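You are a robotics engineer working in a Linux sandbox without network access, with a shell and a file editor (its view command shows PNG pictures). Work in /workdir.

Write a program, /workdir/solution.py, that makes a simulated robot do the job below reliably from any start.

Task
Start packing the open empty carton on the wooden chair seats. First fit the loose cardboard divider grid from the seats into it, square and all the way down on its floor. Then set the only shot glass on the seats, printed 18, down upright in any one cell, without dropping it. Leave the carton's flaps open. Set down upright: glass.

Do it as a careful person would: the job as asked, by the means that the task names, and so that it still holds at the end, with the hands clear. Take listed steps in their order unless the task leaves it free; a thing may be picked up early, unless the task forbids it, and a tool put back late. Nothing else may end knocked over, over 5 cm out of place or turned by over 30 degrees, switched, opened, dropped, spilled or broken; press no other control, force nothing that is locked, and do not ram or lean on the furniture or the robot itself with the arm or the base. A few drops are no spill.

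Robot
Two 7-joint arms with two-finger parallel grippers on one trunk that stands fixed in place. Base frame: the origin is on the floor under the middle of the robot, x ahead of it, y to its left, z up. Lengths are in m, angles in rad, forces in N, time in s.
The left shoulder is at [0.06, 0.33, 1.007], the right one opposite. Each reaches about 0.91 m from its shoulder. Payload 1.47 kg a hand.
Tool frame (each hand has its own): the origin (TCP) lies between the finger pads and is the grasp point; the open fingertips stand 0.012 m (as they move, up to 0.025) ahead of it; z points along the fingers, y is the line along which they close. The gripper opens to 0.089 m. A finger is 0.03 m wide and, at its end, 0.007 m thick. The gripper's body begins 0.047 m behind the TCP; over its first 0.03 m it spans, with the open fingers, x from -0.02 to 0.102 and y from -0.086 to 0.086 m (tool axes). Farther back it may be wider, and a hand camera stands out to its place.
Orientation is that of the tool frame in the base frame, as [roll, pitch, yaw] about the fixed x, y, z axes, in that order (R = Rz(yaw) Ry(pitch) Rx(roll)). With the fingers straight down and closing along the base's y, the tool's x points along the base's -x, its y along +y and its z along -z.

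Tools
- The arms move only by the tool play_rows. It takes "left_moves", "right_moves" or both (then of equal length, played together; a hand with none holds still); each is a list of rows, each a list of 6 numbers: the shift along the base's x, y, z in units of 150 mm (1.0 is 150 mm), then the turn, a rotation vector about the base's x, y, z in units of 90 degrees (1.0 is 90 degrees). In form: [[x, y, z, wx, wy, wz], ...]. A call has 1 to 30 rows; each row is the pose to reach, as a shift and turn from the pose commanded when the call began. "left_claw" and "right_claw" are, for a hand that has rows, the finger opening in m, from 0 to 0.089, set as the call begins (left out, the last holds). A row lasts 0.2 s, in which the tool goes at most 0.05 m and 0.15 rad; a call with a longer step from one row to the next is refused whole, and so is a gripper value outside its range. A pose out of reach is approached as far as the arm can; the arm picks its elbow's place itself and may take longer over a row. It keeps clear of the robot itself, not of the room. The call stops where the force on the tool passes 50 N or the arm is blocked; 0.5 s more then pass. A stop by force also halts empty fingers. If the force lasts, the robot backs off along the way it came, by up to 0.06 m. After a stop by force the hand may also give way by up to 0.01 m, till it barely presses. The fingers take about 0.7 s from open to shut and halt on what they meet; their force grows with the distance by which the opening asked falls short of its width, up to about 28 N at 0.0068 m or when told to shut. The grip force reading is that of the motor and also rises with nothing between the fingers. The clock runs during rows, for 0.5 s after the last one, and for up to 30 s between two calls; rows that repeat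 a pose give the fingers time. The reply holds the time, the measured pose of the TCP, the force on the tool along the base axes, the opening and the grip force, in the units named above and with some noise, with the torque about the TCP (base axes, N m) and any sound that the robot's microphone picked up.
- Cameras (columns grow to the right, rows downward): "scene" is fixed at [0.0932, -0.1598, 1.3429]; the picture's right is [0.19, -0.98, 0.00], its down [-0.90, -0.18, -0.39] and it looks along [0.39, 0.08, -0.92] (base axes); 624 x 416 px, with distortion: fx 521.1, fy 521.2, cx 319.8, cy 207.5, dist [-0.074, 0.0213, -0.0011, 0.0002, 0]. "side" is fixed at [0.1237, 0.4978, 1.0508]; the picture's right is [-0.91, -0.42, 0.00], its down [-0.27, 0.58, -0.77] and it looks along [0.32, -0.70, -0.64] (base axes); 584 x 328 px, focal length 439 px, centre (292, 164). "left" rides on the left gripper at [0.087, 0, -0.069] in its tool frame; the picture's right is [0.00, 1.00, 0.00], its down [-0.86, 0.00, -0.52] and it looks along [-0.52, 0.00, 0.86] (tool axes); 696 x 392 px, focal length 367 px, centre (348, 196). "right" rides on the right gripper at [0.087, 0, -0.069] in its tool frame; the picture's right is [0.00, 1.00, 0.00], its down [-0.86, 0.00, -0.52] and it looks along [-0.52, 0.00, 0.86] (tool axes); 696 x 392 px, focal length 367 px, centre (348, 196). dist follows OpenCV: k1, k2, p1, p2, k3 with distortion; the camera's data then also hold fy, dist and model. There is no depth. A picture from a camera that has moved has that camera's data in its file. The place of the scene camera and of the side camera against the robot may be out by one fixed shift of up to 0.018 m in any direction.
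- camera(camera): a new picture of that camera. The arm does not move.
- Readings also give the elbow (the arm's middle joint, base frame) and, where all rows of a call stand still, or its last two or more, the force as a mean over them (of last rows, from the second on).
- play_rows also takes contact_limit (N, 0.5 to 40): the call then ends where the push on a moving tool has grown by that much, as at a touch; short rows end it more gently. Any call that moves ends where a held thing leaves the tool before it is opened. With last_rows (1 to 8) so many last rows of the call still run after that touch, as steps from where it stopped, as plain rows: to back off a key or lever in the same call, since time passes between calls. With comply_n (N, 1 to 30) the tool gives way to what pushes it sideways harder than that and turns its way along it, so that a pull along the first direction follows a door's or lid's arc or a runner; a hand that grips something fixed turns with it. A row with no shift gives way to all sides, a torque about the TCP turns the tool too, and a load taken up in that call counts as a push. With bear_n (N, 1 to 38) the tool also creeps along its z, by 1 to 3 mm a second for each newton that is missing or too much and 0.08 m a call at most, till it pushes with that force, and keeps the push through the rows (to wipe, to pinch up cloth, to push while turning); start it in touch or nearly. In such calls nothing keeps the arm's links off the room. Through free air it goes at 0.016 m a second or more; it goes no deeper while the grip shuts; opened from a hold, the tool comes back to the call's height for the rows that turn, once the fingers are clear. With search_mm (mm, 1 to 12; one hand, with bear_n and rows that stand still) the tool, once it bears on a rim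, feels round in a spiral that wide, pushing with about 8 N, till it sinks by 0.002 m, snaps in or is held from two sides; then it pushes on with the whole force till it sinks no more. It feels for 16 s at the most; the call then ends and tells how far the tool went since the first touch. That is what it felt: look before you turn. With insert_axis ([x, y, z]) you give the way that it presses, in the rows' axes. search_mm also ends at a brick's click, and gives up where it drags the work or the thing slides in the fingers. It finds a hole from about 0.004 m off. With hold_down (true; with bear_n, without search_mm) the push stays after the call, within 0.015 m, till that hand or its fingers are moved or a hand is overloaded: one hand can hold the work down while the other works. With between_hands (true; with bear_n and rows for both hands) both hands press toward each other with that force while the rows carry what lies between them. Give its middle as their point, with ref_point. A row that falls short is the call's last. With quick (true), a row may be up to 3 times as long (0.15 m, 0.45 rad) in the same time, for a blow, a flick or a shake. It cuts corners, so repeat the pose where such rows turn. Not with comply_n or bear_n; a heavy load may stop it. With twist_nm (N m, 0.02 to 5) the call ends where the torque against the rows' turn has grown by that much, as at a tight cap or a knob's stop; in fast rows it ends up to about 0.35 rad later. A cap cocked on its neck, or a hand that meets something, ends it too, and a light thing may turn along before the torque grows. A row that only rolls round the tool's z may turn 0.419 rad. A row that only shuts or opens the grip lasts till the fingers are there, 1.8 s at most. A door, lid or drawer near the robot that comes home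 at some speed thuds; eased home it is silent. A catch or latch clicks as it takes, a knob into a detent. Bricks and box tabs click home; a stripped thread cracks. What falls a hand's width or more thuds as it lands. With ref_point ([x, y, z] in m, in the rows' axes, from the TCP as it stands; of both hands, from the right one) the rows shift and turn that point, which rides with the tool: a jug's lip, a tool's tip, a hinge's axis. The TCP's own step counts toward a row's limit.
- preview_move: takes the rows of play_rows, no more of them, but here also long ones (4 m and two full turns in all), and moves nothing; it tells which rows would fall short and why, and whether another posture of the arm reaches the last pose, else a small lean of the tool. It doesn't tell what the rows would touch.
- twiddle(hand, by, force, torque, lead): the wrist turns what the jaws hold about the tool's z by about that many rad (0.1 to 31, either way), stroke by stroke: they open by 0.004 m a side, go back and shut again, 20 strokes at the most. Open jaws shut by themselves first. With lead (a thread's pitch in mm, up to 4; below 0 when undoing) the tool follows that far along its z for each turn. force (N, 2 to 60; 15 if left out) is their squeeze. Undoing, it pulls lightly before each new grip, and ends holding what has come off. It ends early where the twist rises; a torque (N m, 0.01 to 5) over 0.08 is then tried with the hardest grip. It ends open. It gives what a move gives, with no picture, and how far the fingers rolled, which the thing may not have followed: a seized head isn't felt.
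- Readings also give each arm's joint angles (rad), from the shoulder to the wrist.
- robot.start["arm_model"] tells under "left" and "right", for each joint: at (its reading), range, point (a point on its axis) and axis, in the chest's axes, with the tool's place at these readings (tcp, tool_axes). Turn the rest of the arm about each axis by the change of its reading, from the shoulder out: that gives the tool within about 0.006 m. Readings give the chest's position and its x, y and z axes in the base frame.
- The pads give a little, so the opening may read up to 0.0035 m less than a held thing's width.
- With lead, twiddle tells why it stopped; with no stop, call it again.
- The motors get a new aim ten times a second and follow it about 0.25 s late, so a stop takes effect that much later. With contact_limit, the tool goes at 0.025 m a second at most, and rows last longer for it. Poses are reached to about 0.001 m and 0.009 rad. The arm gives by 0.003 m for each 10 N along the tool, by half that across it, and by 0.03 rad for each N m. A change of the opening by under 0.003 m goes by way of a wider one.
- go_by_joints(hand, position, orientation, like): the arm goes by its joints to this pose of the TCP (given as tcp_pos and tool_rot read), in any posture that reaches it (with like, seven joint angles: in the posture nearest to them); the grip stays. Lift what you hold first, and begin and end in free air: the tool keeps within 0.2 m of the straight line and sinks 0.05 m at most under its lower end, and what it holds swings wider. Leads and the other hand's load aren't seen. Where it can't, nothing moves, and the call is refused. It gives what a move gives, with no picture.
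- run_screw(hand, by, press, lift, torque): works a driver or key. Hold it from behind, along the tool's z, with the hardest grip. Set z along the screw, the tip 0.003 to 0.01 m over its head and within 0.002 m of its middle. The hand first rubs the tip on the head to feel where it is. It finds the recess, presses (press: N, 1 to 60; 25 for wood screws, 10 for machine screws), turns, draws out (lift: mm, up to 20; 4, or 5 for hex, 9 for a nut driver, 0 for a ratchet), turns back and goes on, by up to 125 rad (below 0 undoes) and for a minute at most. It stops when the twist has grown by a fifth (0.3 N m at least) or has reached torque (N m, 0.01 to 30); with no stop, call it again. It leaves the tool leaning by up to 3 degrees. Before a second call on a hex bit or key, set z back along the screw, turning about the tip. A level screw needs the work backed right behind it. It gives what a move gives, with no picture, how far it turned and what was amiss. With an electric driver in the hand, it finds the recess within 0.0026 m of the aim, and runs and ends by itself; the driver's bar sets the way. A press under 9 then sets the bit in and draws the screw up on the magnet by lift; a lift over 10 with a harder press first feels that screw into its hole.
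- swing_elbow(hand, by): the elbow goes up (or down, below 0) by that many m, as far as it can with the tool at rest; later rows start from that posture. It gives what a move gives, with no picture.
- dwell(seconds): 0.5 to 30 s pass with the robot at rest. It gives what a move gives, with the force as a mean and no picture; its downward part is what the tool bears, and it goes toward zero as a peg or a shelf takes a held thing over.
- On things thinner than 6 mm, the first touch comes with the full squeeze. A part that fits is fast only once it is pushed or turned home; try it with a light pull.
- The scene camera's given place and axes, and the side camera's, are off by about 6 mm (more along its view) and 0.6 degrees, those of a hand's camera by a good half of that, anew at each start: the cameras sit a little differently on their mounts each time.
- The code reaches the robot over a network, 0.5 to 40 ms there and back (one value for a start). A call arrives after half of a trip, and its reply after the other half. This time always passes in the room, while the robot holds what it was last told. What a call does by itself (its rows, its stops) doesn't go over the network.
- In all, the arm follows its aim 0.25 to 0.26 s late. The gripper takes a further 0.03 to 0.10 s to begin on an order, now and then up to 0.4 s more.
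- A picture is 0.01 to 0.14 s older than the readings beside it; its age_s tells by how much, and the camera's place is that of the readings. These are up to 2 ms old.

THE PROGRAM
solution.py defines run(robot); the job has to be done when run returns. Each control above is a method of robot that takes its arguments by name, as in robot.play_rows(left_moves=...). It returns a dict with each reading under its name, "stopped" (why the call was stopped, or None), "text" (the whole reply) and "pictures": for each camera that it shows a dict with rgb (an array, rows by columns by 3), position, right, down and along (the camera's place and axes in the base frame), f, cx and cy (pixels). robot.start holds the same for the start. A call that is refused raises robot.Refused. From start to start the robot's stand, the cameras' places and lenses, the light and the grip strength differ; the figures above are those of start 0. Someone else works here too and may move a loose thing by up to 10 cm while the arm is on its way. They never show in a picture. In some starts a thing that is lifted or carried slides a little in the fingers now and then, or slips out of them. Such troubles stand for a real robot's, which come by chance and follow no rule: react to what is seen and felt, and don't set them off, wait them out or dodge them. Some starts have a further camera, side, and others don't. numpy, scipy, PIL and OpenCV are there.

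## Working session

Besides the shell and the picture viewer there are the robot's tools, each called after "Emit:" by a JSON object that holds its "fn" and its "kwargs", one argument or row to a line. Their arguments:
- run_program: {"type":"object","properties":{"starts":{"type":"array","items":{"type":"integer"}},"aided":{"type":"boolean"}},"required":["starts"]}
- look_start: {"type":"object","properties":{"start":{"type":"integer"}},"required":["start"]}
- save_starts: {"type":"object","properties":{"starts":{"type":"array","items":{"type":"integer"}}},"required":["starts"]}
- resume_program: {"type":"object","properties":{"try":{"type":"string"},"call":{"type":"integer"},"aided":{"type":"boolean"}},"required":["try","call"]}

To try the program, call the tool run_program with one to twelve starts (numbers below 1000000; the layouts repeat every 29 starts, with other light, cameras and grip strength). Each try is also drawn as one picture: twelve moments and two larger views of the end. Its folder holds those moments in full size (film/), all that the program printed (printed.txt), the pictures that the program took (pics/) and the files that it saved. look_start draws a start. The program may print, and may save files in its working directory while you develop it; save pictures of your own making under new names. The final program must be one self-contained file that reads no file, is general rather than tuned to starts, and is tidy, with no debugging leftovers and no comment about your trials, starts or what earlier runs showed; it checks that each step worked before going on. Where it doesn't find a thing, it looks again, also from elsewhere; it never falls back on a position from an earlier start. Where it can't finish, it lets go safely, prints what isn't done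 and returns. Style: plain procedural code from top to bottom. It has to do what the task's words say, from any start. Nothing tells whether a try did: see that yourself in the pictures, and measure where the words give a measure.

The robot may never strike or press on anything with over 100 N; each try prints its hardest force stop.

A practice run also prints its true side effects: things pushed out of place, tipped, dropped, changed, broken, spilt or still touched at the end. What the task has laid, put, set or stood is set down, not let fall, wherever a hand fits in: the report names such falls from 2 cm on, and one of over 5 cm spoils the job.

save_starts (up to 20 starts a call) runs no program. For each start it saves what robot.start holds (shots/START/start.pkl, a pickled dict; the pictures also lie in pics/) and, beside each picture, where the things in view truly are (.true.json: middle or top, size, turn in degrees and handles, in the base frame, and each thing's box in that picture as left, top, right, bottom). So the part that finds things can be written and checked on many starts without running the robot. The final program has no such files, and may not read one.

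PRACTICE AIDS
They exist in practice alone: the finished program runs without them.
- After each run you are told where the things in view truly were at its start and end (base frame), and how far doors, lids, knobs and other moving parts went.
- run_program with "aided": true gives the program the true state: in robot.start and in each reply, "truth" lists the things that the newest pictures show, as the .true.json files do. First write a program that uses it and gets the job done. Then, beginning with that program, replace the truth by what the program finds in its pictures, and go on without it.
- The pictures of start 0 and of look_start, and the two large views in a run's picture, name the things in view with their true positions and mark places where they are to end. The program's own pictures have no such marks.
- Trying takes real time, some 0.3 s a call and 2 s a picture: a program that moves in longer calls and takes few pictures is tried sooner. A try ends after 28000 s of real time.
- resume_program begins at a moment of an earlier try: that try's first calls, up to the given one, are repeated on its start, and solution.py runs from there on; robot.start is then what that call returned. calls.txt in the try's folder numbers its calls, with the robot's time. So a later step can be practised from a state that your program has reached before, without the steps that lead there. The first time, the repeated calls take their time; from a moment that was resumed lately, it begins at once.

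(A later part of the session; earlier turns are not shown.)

Emit:
{"fn": "run_program", "kwargs": {
  "starts": [200,201,202,203,204,205,206,207,208,209]
}}

```text
start 200: the program ran to its end; ended at 208 s after 114 calls; force stops 0; side effects: none; picture: runs/018_start200/film.png
truly, at the start (base frame, m): divider middle [0.5, -0.19, 0.41], turned -180.0 degrees; carton A top [0.5, 0.07, 0.385], turned -180.0 degrees; glass middle [0.42, -0.37, 0.413], turned -180.0 degrees; ring light head middle [0.602, -0.385, 0.813], turned to 0.0 degrees (shut -55.0, open 8.0); carton a near dust flap middle [0.382, 0.07, 0.468], turned to 112.0 degrees (shut 0.0, open 125.0); carton a narrow flap middle [0.5, 0.184, 0.463], turned to 160.0 degrees (shut 0.0, open 170.0); carton a far dust flap middle [0.618, 0.07, 0.468], turned to 112.0 degrees (shut 0.0, open 125.0); carton a wide flap middle [0.5, -0.061, 0.469], turned to 160.4 degrees (shut 0.0, open 170.0); ring light middle [0.628, -0.358, 0.556], turned 180.0 degrees; carton middle [0.5, 0.07, 0.416], turned -180.0 degrees; small flat carton middle [0.493, -0.671, 0.719], turned 179.0 degrees; small flat carton middle [0.492, -0.671, 0.71], turned 178.0 degrees; small flat carton middle [0.494, -0.671, 0.739], turned 179.0 degrees; small flat carton middle [0.493, -0.673, 0.715], turned 179.0 degrees; small flat carton middle [0.494, -0.672, 0.734], turned 178.0 degrees; small flat carton middle [0.492, -0.671, 0.744], turned 179.0 degrees
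truly, at the end (base frame, m): divider middle [0.506, 0.074, 0.413], turned 180.0 degrees; carton A top [0.505, 0.075, 0.385], turned 180.0 degrees; glass middle [0.479, 0.074, 0.416], turned 177.0 degrees; carton a wide flap middle [0.504, -0.055, 0.469], turned to 160.5 degrees (shut 0.0, open 170.0); ring light head middle [0.602, -0.385, 0.813], turned to 0.0 degrees (shut -55.0, open 8.0); carton a near dust flap middle [0.387, 0.076, 0.468], turned to 112.0 degrees (shut 0.0, open 125.0); glass middle [0.595, 0.6, 0.781], turned -85.0 degrees; ring light middle [0.628, -0.358, 0.556], turned 180.0 degrees; ring light power button middle [0.584, -0.372, 0.406], slid to -0.0 (shut 0.0, open 0.002); right wooden chair middle [0.61, -0.289, 0.495], turned 178.0 degrees; carton a narrow flap middle [0.506, 0.19, 0.463], turned to 160.0 degrees (shut 0.0, open 170.0)
truly, parts that move: ring light head turns from -55 (shut) to 8 (open) degrees: 0 at the start, 0 to 0 on the way, 0 at the end; carton a near dust flap turns from 0 (shut) to 125 (open) degrees: 112 at the start, 112 to 112 on the way, 112 at the end; carton a narrow flap turns from 0 (shut) to 170 (open) degrees: 160 at the start, 160 to 160 on the way, 160 at the end; carton a far dust flap turns from 0 (shut) to 125 (open) degrees: 112 at the start, 112 to 112 on the way, 112 at the end; carton a wide flap turns from 0 (shut) to 170 (open) degrees: 160.4 at the start, 160.4 to 160.5 on the way, 160.5 at the end; second cabinet door turns from 0 (shut) to 92 (open) degrees: 89.8 at the start, 89.8 to 89.8 on the way, 89.8 at the end; ring light power button slides from 0 (shut) to 2 (open) mm: -0 at the start, -0 to -0 on the way, -0 at the end; bottom cabinet door turns from 0 (shut) to 92 (open)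 degrees: -0 at the start, -0 to -0 on the way, -0 at the end
Trouble: the glass is no longer where it was.
Done: the divider is on the carton's floor, the glass stands in a cell and the flaps are open.

start 201: the program ran to its end; ended at 201 s after 114 calls; force stops 0; side effects: none; picture: runs/018_start201/film.png
truly, at the start (base frame, m): divider middle [0.5, -0.19, 0.41], turned -180.0 degrees; carton A top [0.5, 0.07, 0.385], turned -180.0 degrees; glass middle [0.42, -0.37, 0.413], turned -180.0 degrees; ring light head middle [0.602, -0.385, 0.813], turned to 0.0 degrees (shut -55.0, open 8.0); carton a far dust flap middle [0.618, 0.07, 0.468], turned to 112.0 degrees (shut 0.0, open 125.0); left wooden chair middle [0.628, 0.134, 0.495], turned 178.0 degrees; carton a narrow flap middle [0.5, 0.184, 0.463], turned to 160.0 degrees (shut 0.0, open 170.0); ring light middle [0.628, -0.358, 0.556], turned 180.0 degrees; smallest bag pack middle [0.683, 0.275, 0.438]; carton a wide flap middle [0.5, -0.061, 0.469], turned to 160.4 degrees (shut 0.0, open 170.0); ring light power button middle [0.584, -0.372, 0.406], slid to -0.0 (shut 0.0, open 0.002); short bag pack middle [0.67, 0.27, 0.422], turned -94.0 degrees; right wooden chair middle [0.61, -0.289, 0.495], turned 178.0 degrees; medium bag pack middle [0.66, 0.267, 0.406], turned -88.0 degrees; carton middle [0.5, 0.07, 0.416], turned -180.0 degrees; long bag pack middle [0.656, 0.265, 0.39], turned -92.0 degrees
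truly, at the end (base frame, m): divider middle [0.505, 0.076, 0.413], turned 180.0 degrees; carton A top [0.505, 0.076, 0.385], turned 180.0 degrees; glass middle [0.477, 0.078, 0.416], turned 178.0 degrees; carton a wide flap middle [0.505, -0.055, 0.469], turned to 160.5 degrees (shut 0.0, open 170.0); ring light head middle [0.602, -0.385, 0.813], turned to 0.0 degrees (shut -55.0, open 8.0); carton a near dust flap middle [0.386, 0.076, 0.468], turned to 112.0 degrees (shut 0.0, open 125.0); glass middle [0.595, 0.6, 0.781], turned -85.0 degrees; ring light middle [0.628, -0.358, 0.556], turned 180.0 degrees; ring light power button middle [0.584, -0.372, 0.406], slid to -0.0 (shut 0.0, open 0.002); right wooden chair middle [0.61, -0.289, 0.495], turned 178.0 degrees; carton a narrow flap middle [0.505, 0.19, 0.463], turned to 160.1 degrees (shut 0.0, open 170.0)
truly, parts that move: ring light head turns from -55 (shut) to 8 (open) degrees: 0 at the start, 0 to 0 on the way, 0 at the end; carton a far dust flap turns from 0 (shut) to 125 (open) degrees: 112 at the start, 112 to 112 on the way, 112 at the end; carton a narrow flap turns from 0 (shut) to 170 (open) degrees: 160 at the start, 160 to 160.1 on the way, 160.1 at the end; carton a wide flap turns from 0 (shut) to 170 (open) degrees: 160.4 at the start, 160.4 to 160.5 on the way, 160.5 at the end; ring light power button slides from 0 (shut) to 2 (open) mm: -0 at the start, -0 to -0 on the way, -0 at the end; second cabinet door turns from 0 (shut) to 92 (open) degrees: 89.8 at the start, 89.8 to 89.8 on the way, 89.8 at the end; carton a near dust flap turns from 0 (shut) to 125 (open) degrees: 112 at the start, 112 to 112 on the way, 112 at the end; bottom cabinet door turns from 0 (shut) to 92 (open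) degrees: -0 at the start, -0 to -0 on the way, -0 at the end
Trouble: the glass is no longer where it was.
Done: the divider is on the carton's floor, the glass stands in a cell and the flaps are open.

start 202: the program ran to its end; ended at 201 s after 114 calls; force stops 0; side effects: none; picture: runs/018_start202/film.png
truly, at the start (base frame, m): divider middle [0.5, -0.19, 0.41], turned 180.0 degrees; carton A top [0.5, 0.07, 0.385], turned 180.0 degrees; glass middle [0.42, -0.37, 0.413], turned 180.0 degrees; carton a far dust flap middle [0.618, 0.07, 0.468], turned to 112.0 degrees (shut 0.0, open 125.0); carton a wide flap middle [0.5, -0.061, 0.469], turned to 160.4 degrees (shut 0.0, open 170.0); left wooden chair middle [0.628, 0.134, 0.495], turned 178.0 degrees; carton a narrow flap middle [0.5, 0.184, 0.463], turned to 160.0 degrees (shut 0.0, open 170.0); carton middle [0.5, 0.07, 0.416], turned 180.0 degrees; carton a near dust flap middle [0.382, 0.07, 0.468], turned to 112.0 degrees (shut 0.0, open 125.0); ring light head middle [0.602, -0.385, 0.813], turned to 0.0 degrees (shut -55.0, open 8.0); smallest bag pack middle [0.683, 0.275, 0.438]; short bag pack middle [0.67, 0.27, 0.422], turned -94.0 degrees; medium bag pack middle [0.66, 0.267, 0.406], turned -88.0 degrees; ring light power button middle [0.584, -0.372, 0.406], slid to -0.0 (shut 0.0, open 0.002); long bag pack middle [0.656, 0.265, 0.39], turned -92.0 degrees; ring light middle [0.628, -0.359, 0.556], turned 180.0 degrees
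truly, at the end (base frame, m): divider middle [0.505, 0.076, 0.413], turned 180.0 degrees; carton A top [0.505, 0.076, 0.385], turned -180.0 degrees; glass middle [0.477, 0.077, 0.416], turned -180.0 degrees; carton a wide flap middle [0.505, -0.054, 0.469], turned to 160.5 degrees (shut 0.0, open 170.0); ring light head middle [0.602, -0.385, 0.813], turned to 0.0 degrees (shut -55.0, open 8.0); carton a near dust flap middle [0.387, 0.076, 0.468], turned to 112.0 degrees (shut 0.0, open 125.0); glass middle [0.595, 0.6, 0.781], turned -85.0 degrees; ring light middle [0.628, -0.359, 0.556], turned 180.0 degrees; ring light power button middle [0.584, -0.372, 0.406], slid to -0.0 (shut 0.0, open 0.002); right wooden chair middle [0.61, -0.289, 0.495], turned 178.0 degrees; carton a narrow flap middle [0.505, 0.191, 0.463], turned to 160.0 degrees (shut 0.0, open 170.0)
truly, parts that move: carton a far dust flap turns from 0 (shut) to 125 (open) degrees: 112 at the start, 112 to 112 on the way, 112 at the end; carton a wide flap turns from 0 (shut) to 170 (open) degrees: 160.4 at the start, 160.4 to 160.5 on the way, 160.5 at the end; carton a narrow flap turns from 0 (shut) to 170 (open) degrees: 160 at the start, 160 to 160 on the way, 160 at the end; carton a near dust flap turns from 0 (shut) to 125 (open) degrees: 112 at the start, 112 to 112 on the way, 112 at the end; ring light head turns from -55 (shut) to 8 (open) degrees: 0 at the start, 0 to 0 on the way, 0 at the end; ring light power button slides from 0 (shut) to 2 (open) mm: -0 at the start, -0 to -0 on the way, -0 at the end; second cabinet door turns from 0 (shut) to 92 (open) degrees: 89.8 at the start, 89.8 to 89.8 on the way, 89.8 at the end; bottom cabinet door turns from 0 (shut) to 92 (open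) degrees: -0 at the start, -0 to -0 on the way, -0 at the end
Trouble: the divider is no longer where it was.
Done: the divider is on the carton's floor, the glass stands in a cell and the flaps are open.

start 203: the program ran to its end; ended at 171 s after 96 calls; force stops 0; side effects: none; picture: runs/018_start203/film.png
truly, at the start (base frame, m): divider middle [0.45, -0.19, 0.41], turned 180.0 degrees; carton A top [0.45, 0.07, 0.385], turned 180.0 degrees; glass middle [0.37, -0.37, 0.413], turned 180.0 degrees; ring light head middle [0.552, -0.385, 0.813], turned to 0.0 degrees (shut -55.0, open 8.0); carton a far dust flap middle [0.568, 0.07, 0.468], turned to 112.0 degrees (shut 0.0, open 125.0); left wooden chair middle [0.578, 0.134, 0.495], turned 178.0 degrees; carton a narrow flap middle [0.45, 0.184, 0.463], turned to 160.0 degrees (shut 0.0, open 170.0); ring light middle [0.578, -0.358, 0.556], turned 180.0 degrees; carton a wide flap middle [0.45, -0.061, 0.469], turned to 160.4 degrees (shut 0.0, open 170.0); smallest bag pack middle [0.633, 0.275, 0.438]; ring light power button middle [0.534, -0.372, 0.406], slid to -0.0 (shut 0.0, open 0.002); right wooden chair middle [0.56, -0.289, 0.495], turned 178.0 degrees; short bag pack middle [0.62, 0.27, 0.422], turned -94.0 degrees; medium bag pack middle [0.61, 0.267, 0.406], turned -88.0 degrees; carton middle [0.45, 0.07, 0.416], turned 180.0 degrees; carton a near dust flap middle [0.332, 0.07, 0.468], turned to 112.0 degrees (shut 0.0, open 125.0)
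truly, at the end (base frame, m): divider middle [0.454, 0.074, 0.413], turned 180.0 degrees; carton A top [0.455, 0.075, 0.385], turned 180.0 degrees; glass middle [0.427, 0.075, 0.416], turned -180.0 degrees; ring light head middle [0.552, -0.385, 0.813], turned to 0.1 degrees (shut -55.0, open 8.0); carton a wide flap middle [0.454, -0.056, 0.469], turned to 160.5 degrees (shut 0.0, open 170.0); glass middle [0.545, 0.6, 0.781], turned -85.0 degrees; carton a near dust flap middle [0.336, 0.075, 0.468], turned to 112.0 degrees (shut 0.0, open 125.0); ring light middle [0.578, -0.358, 0.556], turned 180.0 degrees; right wooden chair middle [0.56, -0.289, 0.495], turned 178.0 degrees; ring light power button middle [0.534, -0.372, 0.406], slid to -0.0 (shut 0.0, open 0.002); glass middle [0.615, 0.6, 0.781], turned -73.0 degrees; carton middle [0.455, 0.075, 0.416], turned 180.0 degrees; carton a narrow flap middle [0.455, 0.189, 0.463], turned to 160.0 degrees (shut 0.0, open 170.0); carton a far dust flap middle [0.573, 0.074, 0.468], turned to 112.0 degrees (shut 0.0, open 125.0)
truly, parts that move: ring light head turns from -55 (shut) to 8 (open) degrees: 0 at the start, 0 to 0.1 on the way, 0.1 at the end; carton a far dust flap turns from 0 (shut) to 125 (open) degrees: 112 at the start, 112 to 112 on the way, 112 at the end; carton a narrow flap turns from 0 (shut) to 170 (open) degrees: 160 at the start, 160 to 160 on the way, 160 at the end; carton a wide flap turns from 0 (shut) to 170 (open) degrees: 160.4 at the start, 160.4 to 160.5 on the way, 160.5 at the end; ring light power button slides from 0 (shut) to 2 (open) mm: -0 at the start, -0 to -0 on the way, -0 at the end; carton a near dust flap turns from 0 (shut) to 125 (open) degrees: 112 at the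 start, 112 to 112 on the way, 112 at the end; second cabinet door turns from 0 (shut) to 92 (open) degrees: 89.8 at the start, 89.8 to 89.8 on the way, 89.8 at the end; bottom cabinet door turns from 0 (shut) to 92 (open) degrees: -0 at the start, -0 to -0 on the way, -0 at the end
Done: the divider is on the carton's floor, the glass stands in a cell and the flaps are open.

start 204: the program ran to its end; ended at 209 s after 118 calls; force stops 0; side effects: none; picture: runs/018_start204/film.png
truly, at the start (base frame, m): divider middle [0.5, -0.24, 0.41], turned 180.0 degrees; carton A top [0.5, 0.02, 0.385], turned 180.0 degrees; glass middle [0.42, -0.42, 0.413], turned 180.0 degrees; ring light head middle [0.602, -0.435, 0.813], turned to 0.0 degrees (shut -55.0, open 8.0); ring light middle [0.628, -0.409, 0.556], turned 180.0 degrees; carton a far dust flap middle [0.618, 0.02, 0.468], turned to 112.0 degrees (shut 0.0, open 125.0); ring light power button middle [0.584, -0.422, 0.406], slid to -0.0 (shut 0.0, open 0.002); left wooden chair middle [0.628, 0.084, 0.495], turned 178.0 degrees; right wooden chair middle [0.61, -0.339, 0.495], turned 178.0 degrees; small flat carton middle [0.491, -0.722, 0.71], turned 178.0 degrees; small flat carton middle [0.492, -0.721, 0.719], turned 179.0 degrees; small flat carton middle [0.493, -0.723, 0.715], turned 179.0 degrees; carton a narrow flap middle [0.5, 0.134, 0.463], turned to 160.0 degrees (shut 0.0, open 170.0); small flat carton middle [0.493, -0.723, 0.724], turned 178.0 degrees; small flat carton middle [0.494, -0.723, 0.729], turned 179.0 degrees; small flat carton middle [0.494, -0.722, 0.734], turned 178.0 degrees
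truly, at the end (base frame, m): divider middle [0.504, 0.025, 0.413], turned 180.0 degrees; carton A top [0.504, 0.025, 0.385], turned 180.0 degrees; glass middle [0.476, 0.026, 0.416], turned 180.0 degrees; carton a wide flap middle [0.503, -0.106, 0.469], turned to 160.5 degrees (shut 0.0, open 170.0); carton a near dust flap middle [0.385, 0.025, 0.468], turned to 112.0 degrees (shut 0.0, open 125.0); glass middle [0.595, 0.55, 0.781], turned -85.0 degrees; ring light head middle [0.602, -0.435, 0.813], turned to 0.0 degrees (shut -55.0, open 8.0); carton middle [0.504, 0.025, 0.416], turned 180.0 degrees; right wooden chair middle [0.61, -0.339, 0.495], turned 178.0 degrees; ring light power button middle [0.584, -0.422, 0.406], slid to -0.0 (shut 0.0, open 0.002); ring light middle [0.628, -0.409, 0.556], turned 180.0 degrees; carton a far dust flap middle [0.622, 0.024, 0.468], turned to 112.0 degrees (shut 0.0, open 125.0)
truly, parts that move: ring light head turns from -55 (shut) to 8 (open) degrees: 0 at the start, 0 to 0 on the way, 0 at the end; carton a far dust flap turns from 0 (shut) to 125 (open) degrees: 112 at the start, 112 to 112 on the way, 112 at the end; ring light power button slides from 0 (shut) to 2 (open) mm: -0 at the start, -0 to -0 on the way, -0 at the end; carton a narrow flap turns from 0 (shut) to 170 (open) degrees: 160 at the start, 160 to 160 on the way, 160 at the end; second cabinet door turns from 0 (shut) to 92 (open) degrees: 89.8 at the start, 89.8 to 89.8 on the way, 89.8 at the end; carton a wide flap turns from 0 (shut) to 170 (open) degrees: 160.4 at the start, 160.4 to 160.5 on the way, 160.5 at the end; carton a near dust flap turns from 0 (shut) to 125 (open) degrees: 112 at the start, 112 to 112 on the way, 112 at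 the end; bottom cabinet door turns from 0 (shut) to 92 (open) degrees: -0 at the start, -0 to -0 on the way, -0 at the end
Trouble: it found no way there; nothing moved.
Trouble: the divider is no longer where it was.
Done: the divider is on the carton's floor, the glass stands in a cell and the flaps are open.

start 205: the program ran to its end; ended at 170 s after 96 calls; force stops 0; side effects: none; picture: runs/018_start205/film.png
truly, at the start (base frame, m): divider middle [0.5, -0.19, 0.41], turned 180.0 degrees; carton A top [0.5, 0.07, 0.385], turned 180.0 degrees; glass middle [0.42, -0.37, 0.413], turned 180.0 degrees; carton a far dust flap middle [0.618, 0.07, 0.468], turned to 112.0 degrees (shut 0.0, open 125.0); carton a narrow flap middle [0.5, 0.184, 0.463], turned to 160.0 degrees (shut 0.0, open 170.0); carton a wide flap middle [0.5, -0.061, 0.469], turned to 160.4 degrees (shut 0.0, open 170.0); carton a near dust flap middle [0.382, 0.07, 0.468], turned to 112.0 degrees (shut 0.0, open 125.0); left wooden chair middle [0.628, 0.134, 0.495], turned 178.0 degrees; carton middle [0.5, 0.07, 0.416], turned 180.0 degrees; ring light head middle [0.602, -0.385, 0.813], turned to 0.0 degrees (shut -55.0, open 8.0); smallest bag pack middle [0.683, 0.275, 0.438]; short bag pack middle [0.67, 0.27, 0.422], turned -94.0 degrees; medium bag pack middle [0.66, 0.267, 0.406], turned -88.0 degrees; long bag pack middle [0.656, 0.265, 0.39], turned -92.0 degrees; ring light middle [0.628, -0.359, 0.556], turned 180.0 degrees; second cabinet door middle [0.265, -0.668, 0.637], turned to 89.8 degrees (shut 0.0, open 92.0)
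truly, at the end (base frame, m): divider middle [0.505, 0.075, 0.413], turned -180.0 degrees; carton A top [0.505, 0.074, 0.385], turned -180.0 degrees; glass middle [0.478, 0.076, 0.416], turned -179.0 degrees; carton a wide flap middle [0.506, -0.057, 0.469], turned to 160.5 degrees (shut 0.0, open 170.0); ring light head middle [0.602, -0.385, 0.813], turned to 0.1 degrees (shut -55.0, open 8.0); carton a near dust flap middle [0.387, 0.074, 0.468], turned to 112.0 degrees (shut 0.0, open 125.0); glass middle [0.595, 0.6, 0.781], turned -85.0 degrees; ring light middle [0.628, -0.359, 0.556], turned 180.0 degrees; ring light power button middle [0.584, -0.372, 0.406], slid to -0.0 (shut 0.0, open 0.002); right wooden chair middle [0.61, -0.289, 0.495], turned 178.0 degrees; carton a narrow flap middle [0.505, 0.189, 0.463], turned to 160.0 degrees (shut 0.0, open 170.0); carton middle [0.505, 0.074, 0.416], turned -180.0 degrees
truly, parts that move: carton a far dust flap turns from 0 (shut) to 125 (open) degrees: 112 at the start, 112 to 112 on the way, 112 at the end; carton a narrow flap turns from 0 (shut) to 170 (open) degrees: 160 at the start, 160 to 160 on the way, 160 at the end; carton a wide flap turns from 0 (shut) to 170 (open) degrees: 160.4 at the start, 160.4 to 160.5 on the way, 160.5 at the end; carton a near dust flap turns from 0 (shut) to 125 (open) degrees: 112 at the start, 112 to 112 on the way, 112 at the end; ring light head turns from -55 (shut) to 8 (open) degrees: 0 at the start, 0 to 0.1 on the way, 0.1 at the end; second cabinet door turns from 0 (shut) to 92 (open) degrees: 89.8 at the start, 89.8 to 89.8 on the way, 89.8 at the end; ring light power button slides from 0 (shut) to 2 (open) mm: -0 at the start, -0 to -0 on the way,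 -0 at the end; bottom cabinet door turns from 0 (shut) to 92 (open) degrees: -0 at the start, -0 to -0 on the way, -0 at the end
Done: the divider is on the carton's floor, the glass stands in a cell and the flaps are open.

start 206: the program ran to its end; ended at 172 s after 96 calls; force stops 0; side effects: none; picture: runs/018_start206/film.png
truly, at the start (base frame, m): divider middle [0.45, -0.19, 0.41], turned 180.0 degrees; carton A top [0.45, 0.07, 0.385], turned 180.0 degrees; glass middle [0.37, -0.37, 0.413], turned 180.0 degrees; carton a far dust flap middle [0.568, 0.07, 0.468], turned to 112.0 degrees (shut 0.0, open 125.0); ring light head middle [0.552, -0.385, 0.813], turned to 0.0 degrees (shut -55.0, open 8.0); left wooden chair middle [0.578, 0.134, 0.495], turned 178.0 degrees; carton a narrow flap middle [0.45, 0.184, 0.463], turned to 160.0 degrees (shut 0.0, open 170.0); carton a wide flap middle [0.45, -0.061, 0.469], turned to 160.4 degrees (shut 0.0, open 170.0); ring light middle [0.578, -0.358, 0.556], turned 180.0 degrees; ring light power button middle [0.534, -0.372, 0.406], slid to -0.0 (shut 0.0, open 0.002); right wooden chair middle [0.56, -0.289, 0.495], turned 178.0 degrees; smallest bag pack middle [0.633, 0.275, 0.438]; carton middle [0.45, 0.07, 0.416], turned 180.0 degrees; short bag pack middle [0.62, 0.27, 0.422], turned -94.0 degrees; carton a near dust flap middle [0.332, 0.07, 0.468], turned to 112.0 degrees (shut 0.0, open 125.0); medium bag pack middle [0.61, 0.267, 0.406], turned -88.0 degrees
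truly, at the end (base frame, m): divider middle [0.453, 0.074, 0.413], turned -180.0 degrees; carton A top [0.454, 0.074, 0.385], turned -180.0 degrees; glass middle [0.425, 0.075, 0.416], turned 180.0 degrees; ring light head middle [0.552, -0.385, 0.813], turned to 0.0 degrees (shut -55.0, open 8.0); carton a wide flap middle [0.455, -0.057, 0.469], turned to 160.5 degrees (shut 0.0, open 170.0); glass middle [0.545, 0.6, 0.781], turned -85.0 degrees; carton a near dust flap middle [0.336, 0.074, 0.468], turned to 112.0 degrees (shut 0.0, open 125.0); ring light middle [0.578, -0.358, 0.556], turned 180.0 degrees; right wooden chair middle [0.56, -0.289, 0.495], turned 178.0 degrees; ring light power button middle [0.534, -0.372, 0.406], slid to -0.0 (shut 0.0, open 0.002); glass middle [0.615, 0.6, 0.781], turned -73.0 degrees; carton middle [0.454, 0.074, 0.416], turned -180.0 degrees; carton a narrow flap middle [0.454, 0.188, 0.463], turned to 160.1 degrees (shut 0.0, open 170.0); carton a far dust flap middle [0.573, 0.074, 0.468], turned to 112.0 degrees (shut 0.0, open 125.0)
truly, parts that move: carton a far dust flap turns from 0 (shut) to 125 (open) degrees: 112 at the start, 112 to 112 on the way, 112 at the end; ring light head turns from -55 (shut) to 8 (open) degrees: 0 at the start, 0 to 0 on the way, 0 at the end; carton a narrow flap turns from 0 (shut) to 170 (open) degrees: 160 at the start, 160 to 160.1 on the way, 160.1 at the end; carton a wide flap turns from 0 (shut) to 170 (open) degrees: 160.4 at the start, 160.4 to 160.5 on the way, 160.5 at the end; ring light power button slides from 0 (shut) to 2 (open) mm: -0 at the start, -0 to -0 on the way, -0 at the end; carton a near dust flap turns from 0 (shut) to 125 (open) degrees: 112 at the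 start, 112 to 112 on the way, 112 at the end; second cabinet door turns from 0 (shut) to 92 (open) degrees: 89.8 at the start, 89.8 to 89.8 on the way, 89.8 at the end; bottom cabinet door turns from 0 (shut) to 92 (open) degrees: -0 at the start, -0 to -0 on the way, -0 at the end
Done: the divider is on the carton's floor, the glass stands in a cell and the flaps are open.

start 207: the program ran to its end; ended at 178 s after 96 calls; force stops 0; side effects: none; picture: runs/018_start207/film.png
truly, at the start (base frame, m): divider middle [0.5, -0.24, 0.41], turned -180.0 degrees; carton A top [0.5, 0.02, 0.385], turned -180.0 degrees; glass middle [0.42, -0.42, 0.413], turned -180.0 degrees; carton a near dust flap middle [0.382, 0.02, 0.468], turned to 112.0 degrees (shut 0.0, open 125.0); carton a narrow flap middle [0.5, 0.134, 0.463], turned to 160.0 degrees (shut 0.0, open 170.0); carton a wide flap middle [0.5, -0.111, 0.469], turned to 160.4 degrees (shut 0.0, open 170.0); ring light head middle [0.602, -0.435, 0.813], turned to 0.0 degrees (shut -55.0, open 8.0); carton a far dust flap middle [0.618, 0.02, 0.468], turned to 112.0 degrees (shut 0.0, open 125.0); carton middle [0.5, 0.02, 0.416], turned -180.0 degrees; left wooden chair middle [0.628, 0.084, 0.495], turned 178.0 degrees; ring light middle [0.628, -0.408, 0.556], turned 180.0 degrees; small flat carton middle [0.492, -0.721, 0.71], turned 178.0 degrees; small flat carton middle [0.493, -0.721, 0.719], turned 179.0 degrees; small flat carton middle [0.493, -0.723, 0.715], turned 179.0 degrees; ring light power button middle [0.584, -0.422, 0.406], slid to -0.0 (shut 0.0, open 0.002); short bag pack middle [0.67, 0.22, 0.422], turned -94.0 degrees
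truly, at the end (base frame, m): divider middle [0.506, 0.025, 0.413], turned 180.0 degrees; carton A top [0.506, 0.025, 0.385], turned 180.0 degrees; glass middle [0.479, 0.025, 0.416], turned -180.0 degrees; carton a wide flap middle [0.505, -0.106, 0.469], turned to 160.5 degrees (shut 0.0, open 170.0); carton a near dust flap middle [0.387, 0.025, 0.468], turned to 112.0 degrees (shut 0.0, open 125.0); glass middle [0.595, 0.55, 0.781], turned -85.0 degrees; ring light head middle [0.602, -0.435, 0.813], turned to 0.0 degrees (shut -55.0, open 8.0); carton middle [0.506, 0.025, 0.416], turned 180.0 degrees; right wooden chair middle [0.61, -0.339, 0.495], turned 178.0 degrees; ring light power button middle [0.584, -0.422, 0.406], slid to -0.0 (shut 0.0, open 0.002); ring light middle [0.628, -0.408, 0.556], turned 180.0 degrees; carton a far dust flap middle [0.624, 0.025, 0.468], turned to 112.0 degrees (shut 0.0, open 125.0)
truly, parts that move: carton a near dust flap turns from 0 (shut) to 125 (open) degrees: 112 at the start, 112 to 112 on the way, 112 at the end; carton a narrow flap turns from 0 (shut) to 170 (open) degrees: 160 at the start, 160 to 160 on the way, 160 at the end; carton a wide flap turns from 0 (shut) to 170 (open) degrees: 160.4 at the start, 160.4 to 160.5 on the way, 160.5 at the end; ring light head turns from -55 (shut) to 8 (open) degrees: 0 at the start, 0 to 0 on the way, 0 at the end; carton a far dust flap turns from 0 (shut) to 125 (open) degrees: 112 at the start, 112 to 112 on the way, 112 at the end; ring light power button slides from 0 (shut) to 2 (open) mm: -0 at the start, -0 to -0 on the way, -0 at the end; second cabinet door turns from 0 (shut) to 92 (open) degrees: 89.8 at the start, 89.8 to 89.8 on the way, 89.8 at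 the end; bottom cabinet door turns from 0 (shut) to 92 (open) degrees: -0 at the start, -0 to -0 on the way, -0 at the end
Done: the divider is on the carton's floor, the glass stands in a cell and the flaps are open.

start 208: the program ran to its end; ended at 210 s after 114 calls; force stops 0; side effects: none; picture: runs/018_start208/film.png
truly, at the start (base frame, m): divider middle [0.5, -0.19, 0.41], turned -180.0 degrees; carton A top [0.5, 0.07, 0.385], turned -180.0 degrees; glass middle [0.42, -0.37, 0.413], turned -180.0 degrees; ring light head middle [0.602, -0.385, 0.813], turned to 0.0 degrees (shut -55.0, open 8.0); carton a narrow flap middle [0.5, 0.184, 0.463], turned to 160.0 degrees (shut 0.0, open 170.0); carton a near dust flap middle [0.382, 0.07, 0.468], turned to 112.0 degrees (shut 0.0, open 125.0); carton a far dust flap middle [0.618, 0.07, 0.468], turned to 112.0 degrees (shut 0.0, open 125.0); carton a wide flap middle [0.5, -0.061, 0.469], turned to 160.4 degrees (shut 0.0, open 170.0); thick white card pack middle [0.482, -0.671, 0.77], turned 178.0 degrees; small flat carton middle [0.494, -0.671, 0.739], turned 179.0 degrees; small flat carton middle [0.493, -0.671, 0.719], turned 179.0 degrees; small flat carton middle [0.492, -0.671, 0.744], turned 179.0 degrees; small flat carton middle [0.492, -0.671, 0.754], turned 178.0 degrees; small flat carton middle [0.492, -0.671, 0.71], turned 178.0 degrees; small flat carton middle [0.494, -0.672, 0.734], turned 178.0 degrees; carton middle [0.5, 0.07, 0.416], turned -180.0 degrees
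truly, at the end (base frame, m): divider middle [0.504, 0.075, 0.413], turned 180.0 degrees; carton A top [0.504, 0.076, 0.385], turned 180.0 degrees; glass middle [0.477, 0.075, 0.416], turned -179.0 degrees; carton a wide flap middle [0.504, -0.055, 0.469], turned to 160.5 degrees (shut 0.0, open 170.0); ring light head middle [0.602, -0.385, 0.813], turned to 0.0 degrees (shut -55.0, open 8.0); carton a near dust flap middle [0.386, 0.076, 0.468], turned to 112.0 degrees (shut 0.0, open 125.0); glass middle [0.595, 0.6, 0.781], turned -85.0 degrees; ring light middle [0.628, -0.358, 0.556], turned 180.0 degrees; ring light power button middle [0.584, -0.372, 0.406], slid to -0.0 (shut 0.0, open 0.002); right wooden chair middle [0.61, -0.289, 0.495], turned 178.0 degrees; carton a narrow flap middle [0.505, 0.19, 0.463], turned to 160.0 degrees (shut 0.0, open 170.0)
truly, parts that move: ring light head turns from -55 (shut) to 8 (open) degrees: 0 at the start, 0 to 0 on the way, 0 at the end; carton a narrow flap turns from 0 (shut) to 170 (open) degrees: 160 at the start, 160 to 160 on the way, 160 at the end; carton a near dust flap turns from 0 (shut) to 125 (open) degrees: 112 at the start, 112 to 112 on the way, 112 at the end; carton a far dust flap turns from 0 (shut) to 125 (open) degrees: 112 at the start, 112 to 112 on the way, 112 at the end; carton a wide flap turns from 0 (shut) to 170 (open) degrees: 160.4 at the start, 160.4 to 160.5 on the way, 160.5 at the end; second cabinet door turns from 0 (shut) to 92 (open) degrees: 89.8 at the start, 89.8 to 89.8 on the way, 89.8 at the end; ring light power button slides from 0 (shut) to 2 (open) mm: -0 at the start, -0 to -0 on the way, -0 at the end; bottom cabinet door turns from 0 (shut) to 92 (open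) degrees: -0 at the start, -0 to -0 on the way, -0 at the end
Trouble: the divider is no longer where it was.
Done: the divider is on the carton's floor, the glass stands in a cell and the flaps are open.

start 209: the program ran to its end; ended at 176 s after 96 calls; force stops 0; side effects: none; picture: runs/018_start209/film.png
truly, at the start (base frame, m): divider middle [0.45, -0.19, 0.41], turned -180.0 degrees; carton A top [0.45, 0.07, 0.385], turned -180.0 degrees; glass middle [0.37, -0.37, 0.413], turned -180.0 degrees; ring light head middle [0.552, -0.385, 0.813], turned to 0.0 degrees (shut -55.0, open 8.0); carton a far dust flap middle [0.568, 0.07, 0.468], turned to 112.0 degrees (shut 0.0, open 125.0); carton a wide flap middle [0.45, -0.061, 0.469], turned to 160.4 degrees (shut 0.0, open 170.0); carton a near dust flap middle [0.332, 0.07, 0.468], turned to 112.0 degrees (shut 0.0, open 125.0); carton a narrow flap middle [0.45, 0.184, 0.463], turned to 160.0 degrees (shut 0.0, open 170.0); carton middle [0.45, 0.07, 0.416], turned -180.0 degrees; left wooden chair middle [0.578, 0.134, 0.495], turned 178.0 degrees; ring light middle [0.578, -0.358, 0.556], turned 180.0 degrees; smallest bag pack middle [0.633, 0.275, 0.438]; short bag pack middle [0.62, 0.27, 0.422], turned -94.0 degrees; medium bag pack middle [0.61, 0.267, 0.406], turned -88.0 degrees; right wooden chair middle [0.56, -0.289, 0.495], turned 178.0 degrees; ring light power button middle [0.534, -0.372, 0.406], slid to -0.0 (shut 0.0, open 0.002)
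truly, at the end (base frame, m): divider middle [0.453, 0.073, 0.413], turned 180.0 degrees; carton A top [0.454, 0.074, 0.385], turned 180.0 degrees; glass middle [0.426, 0.073, 0.416], turned -180.0 degrees; ring light head middle [0.552, -0.385, 0.813], turned to 0.0 degrees (shut -55.0, open 8.0); carton a wide flap middle [0.453, -0.056, 0.469], turned to 160.5 degrees (shut 0.0, open 170.0); carton a near dust flap middle [0.335, 0.075, 0.468], turned to 112.0 degrees (shut 0.0, open 125.0); ring light middle [0.578, -0.358, 0.556], turned 180.0 degrees; right wooden chair middle [0.56, -0.289, 0.495], turned 178.0 degrees; ring light power button middle [0.534, -0.372, 0.406], slid to -0.0 (shut 0.0, open 0.002); glass middle [0.615, 0.6, 0.781], turned -73.0 degrees; carton middle [0.454, 0.074, 0.416], turned 180.0 degrees; carton a narrow flap middle [0.454, 0.189, 0.463], turned to 160.0 degrees (shut 0.0, open 170.0); carton a far dust flap middle [0.572, 0.074, 0.468], turned to 112.0 degrees (shut 0.0, open 125.0)
truly, parts that move: ring light head turns from -55 (shut) to 8 (open) degrees: 0 at the start, 0 to 0 on the way, 0 at the end; carton a far dust flap turns from 0 (shut) to 125 (open) degrees: 112 at the start, 112 to 112 on the way, 112 at the end; carton a wide flap turns from 0 (shut) to 170 (open) degrees: 160.4 at the start, 160.4 to 160.5 on the way, 160.5 at the end; carton a near dust flap turns from 0 (shut) to 125 (open) degrees: 112 at the start, 112 to 112 on the way, 112 at the end; carton a narrow flap turns from 0 (shut) to 170 (open) degrees: 160 at the start, 160 to 160 on the way, 160 at the end; ring light power button slides from 0 (shut) to 2 (open) mm: -0 at the start, -0 to -0 on the way, -0 at the end; second cabinet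 door turns from 0 (shut) to 92 (open) degrees: 89.8 at the start, 89.8 to 89.8 on the way, 89.8 at the end; bottom cabinet door turns from 0 (shut) to 92 (open) degrees: -0 at the start, -0 to -0 on the way, -0 at the end
Done: the divider is on the carton's floor, the glass stands in a cell and the flaps are open.
```

```bash
cd /workdir && wc -l solution.py && cmp solution.py dev/sol.py && echo same; ls runs | tail -15; cat runs/018_start204/printed.txt; echo; cut -c1-220 runs/018_start204/calls.txt | head -80
```

```text
951 solution.py
same
016_start999983
017_start33
017_start37
017_start38
017_start39
018_start200
018_start201
018_start202
018_start203
018_start204
018_start205
018_start206
018_start207
018_start208
018_start209
Trouble: it found no way there; nothing moved.
Trouble: the divider is no longer where it was.
Done: the divider is on the carton's floor, the glass stands in a cell and the flaps are open.

1 3.0 s play_rows
2 4.5 s play_rows
3 7.5 s play_rows
4 8.4 s play_rows
5 10.1 s play_rows
6 10.9 s play_rows
7 17.2 s go_by_joints
8 18.2 s play_rows
9 18.2 s camera
10 20.2 s play_rows
11 20.2 s camera
12 22.0 s play_rows
13 22.0 s camera
14 46.3 s play_rows
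15 46.4 s camera
16 49.7 s play_rows
17 49.8 s camera
18 51.9 s play_rows
19 51.9 s camera
20 55.4 s play_rows
21 55.4 s camera
22 59.0 s play_rows
23 59.0 s camera
24 60.8 s play_rows
25 60.8 s camera
26 62.8 s play_rows
27 62.8 s camera
28 74.6 s play_rows
29 75.3 s go_by_joints
30 75.4 s camera
31 79.6 s play_rows
32 80.9 s play_rows
33 81.8 s play_rows
34 81.9 s camera
35 83.0 s play_rows
36 84.0 s play_rows
37 85.5 s play_rows
38 87.8 s play_rows
39 87.9 s camera
40 91.4 s play_rows
41 91.4 s camera
42 93.2 s play_rows
43 93.2 s camera
44 95.0 s play_rows
45 95.0 s camera
46 98.5 s play_rows
47 99.3 s go_by_joints
48 99.3 s camera
49 103.6 s play_rows
50 105.2 s play_rows
51 106.1 s play_rows
52 106.1 s camera
53 109.0 s play_rows
54 109.0 s camera
55 110.7 s play_rows
56 112.0 s play_rows
57 114.2 s play_rows
58 115.9 s play_rows
59 116.0 s camera
60 119.4 s play_rows
61 119.5 s camera
62 121.1 s play_rows
63 121.1 s camera
64 123.6 s play_rows
65 125.3 s play_rows
66 127.9 s play_rows
67 132.8 s play_rows
68 132.8 s camera
69 134.9 s play_rows
70 137.0 s play_rows
71 139.8 s play_rows
72 140.7 s play_rows
73 142.1 s play_rows
74 142.2 s camera
75 145.7 s play_rows
76 145.8 s camera
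77 147.5 s play_rows
78 147.5 s camera
79 149.5 s play_rows
80 149.5 s camera
```

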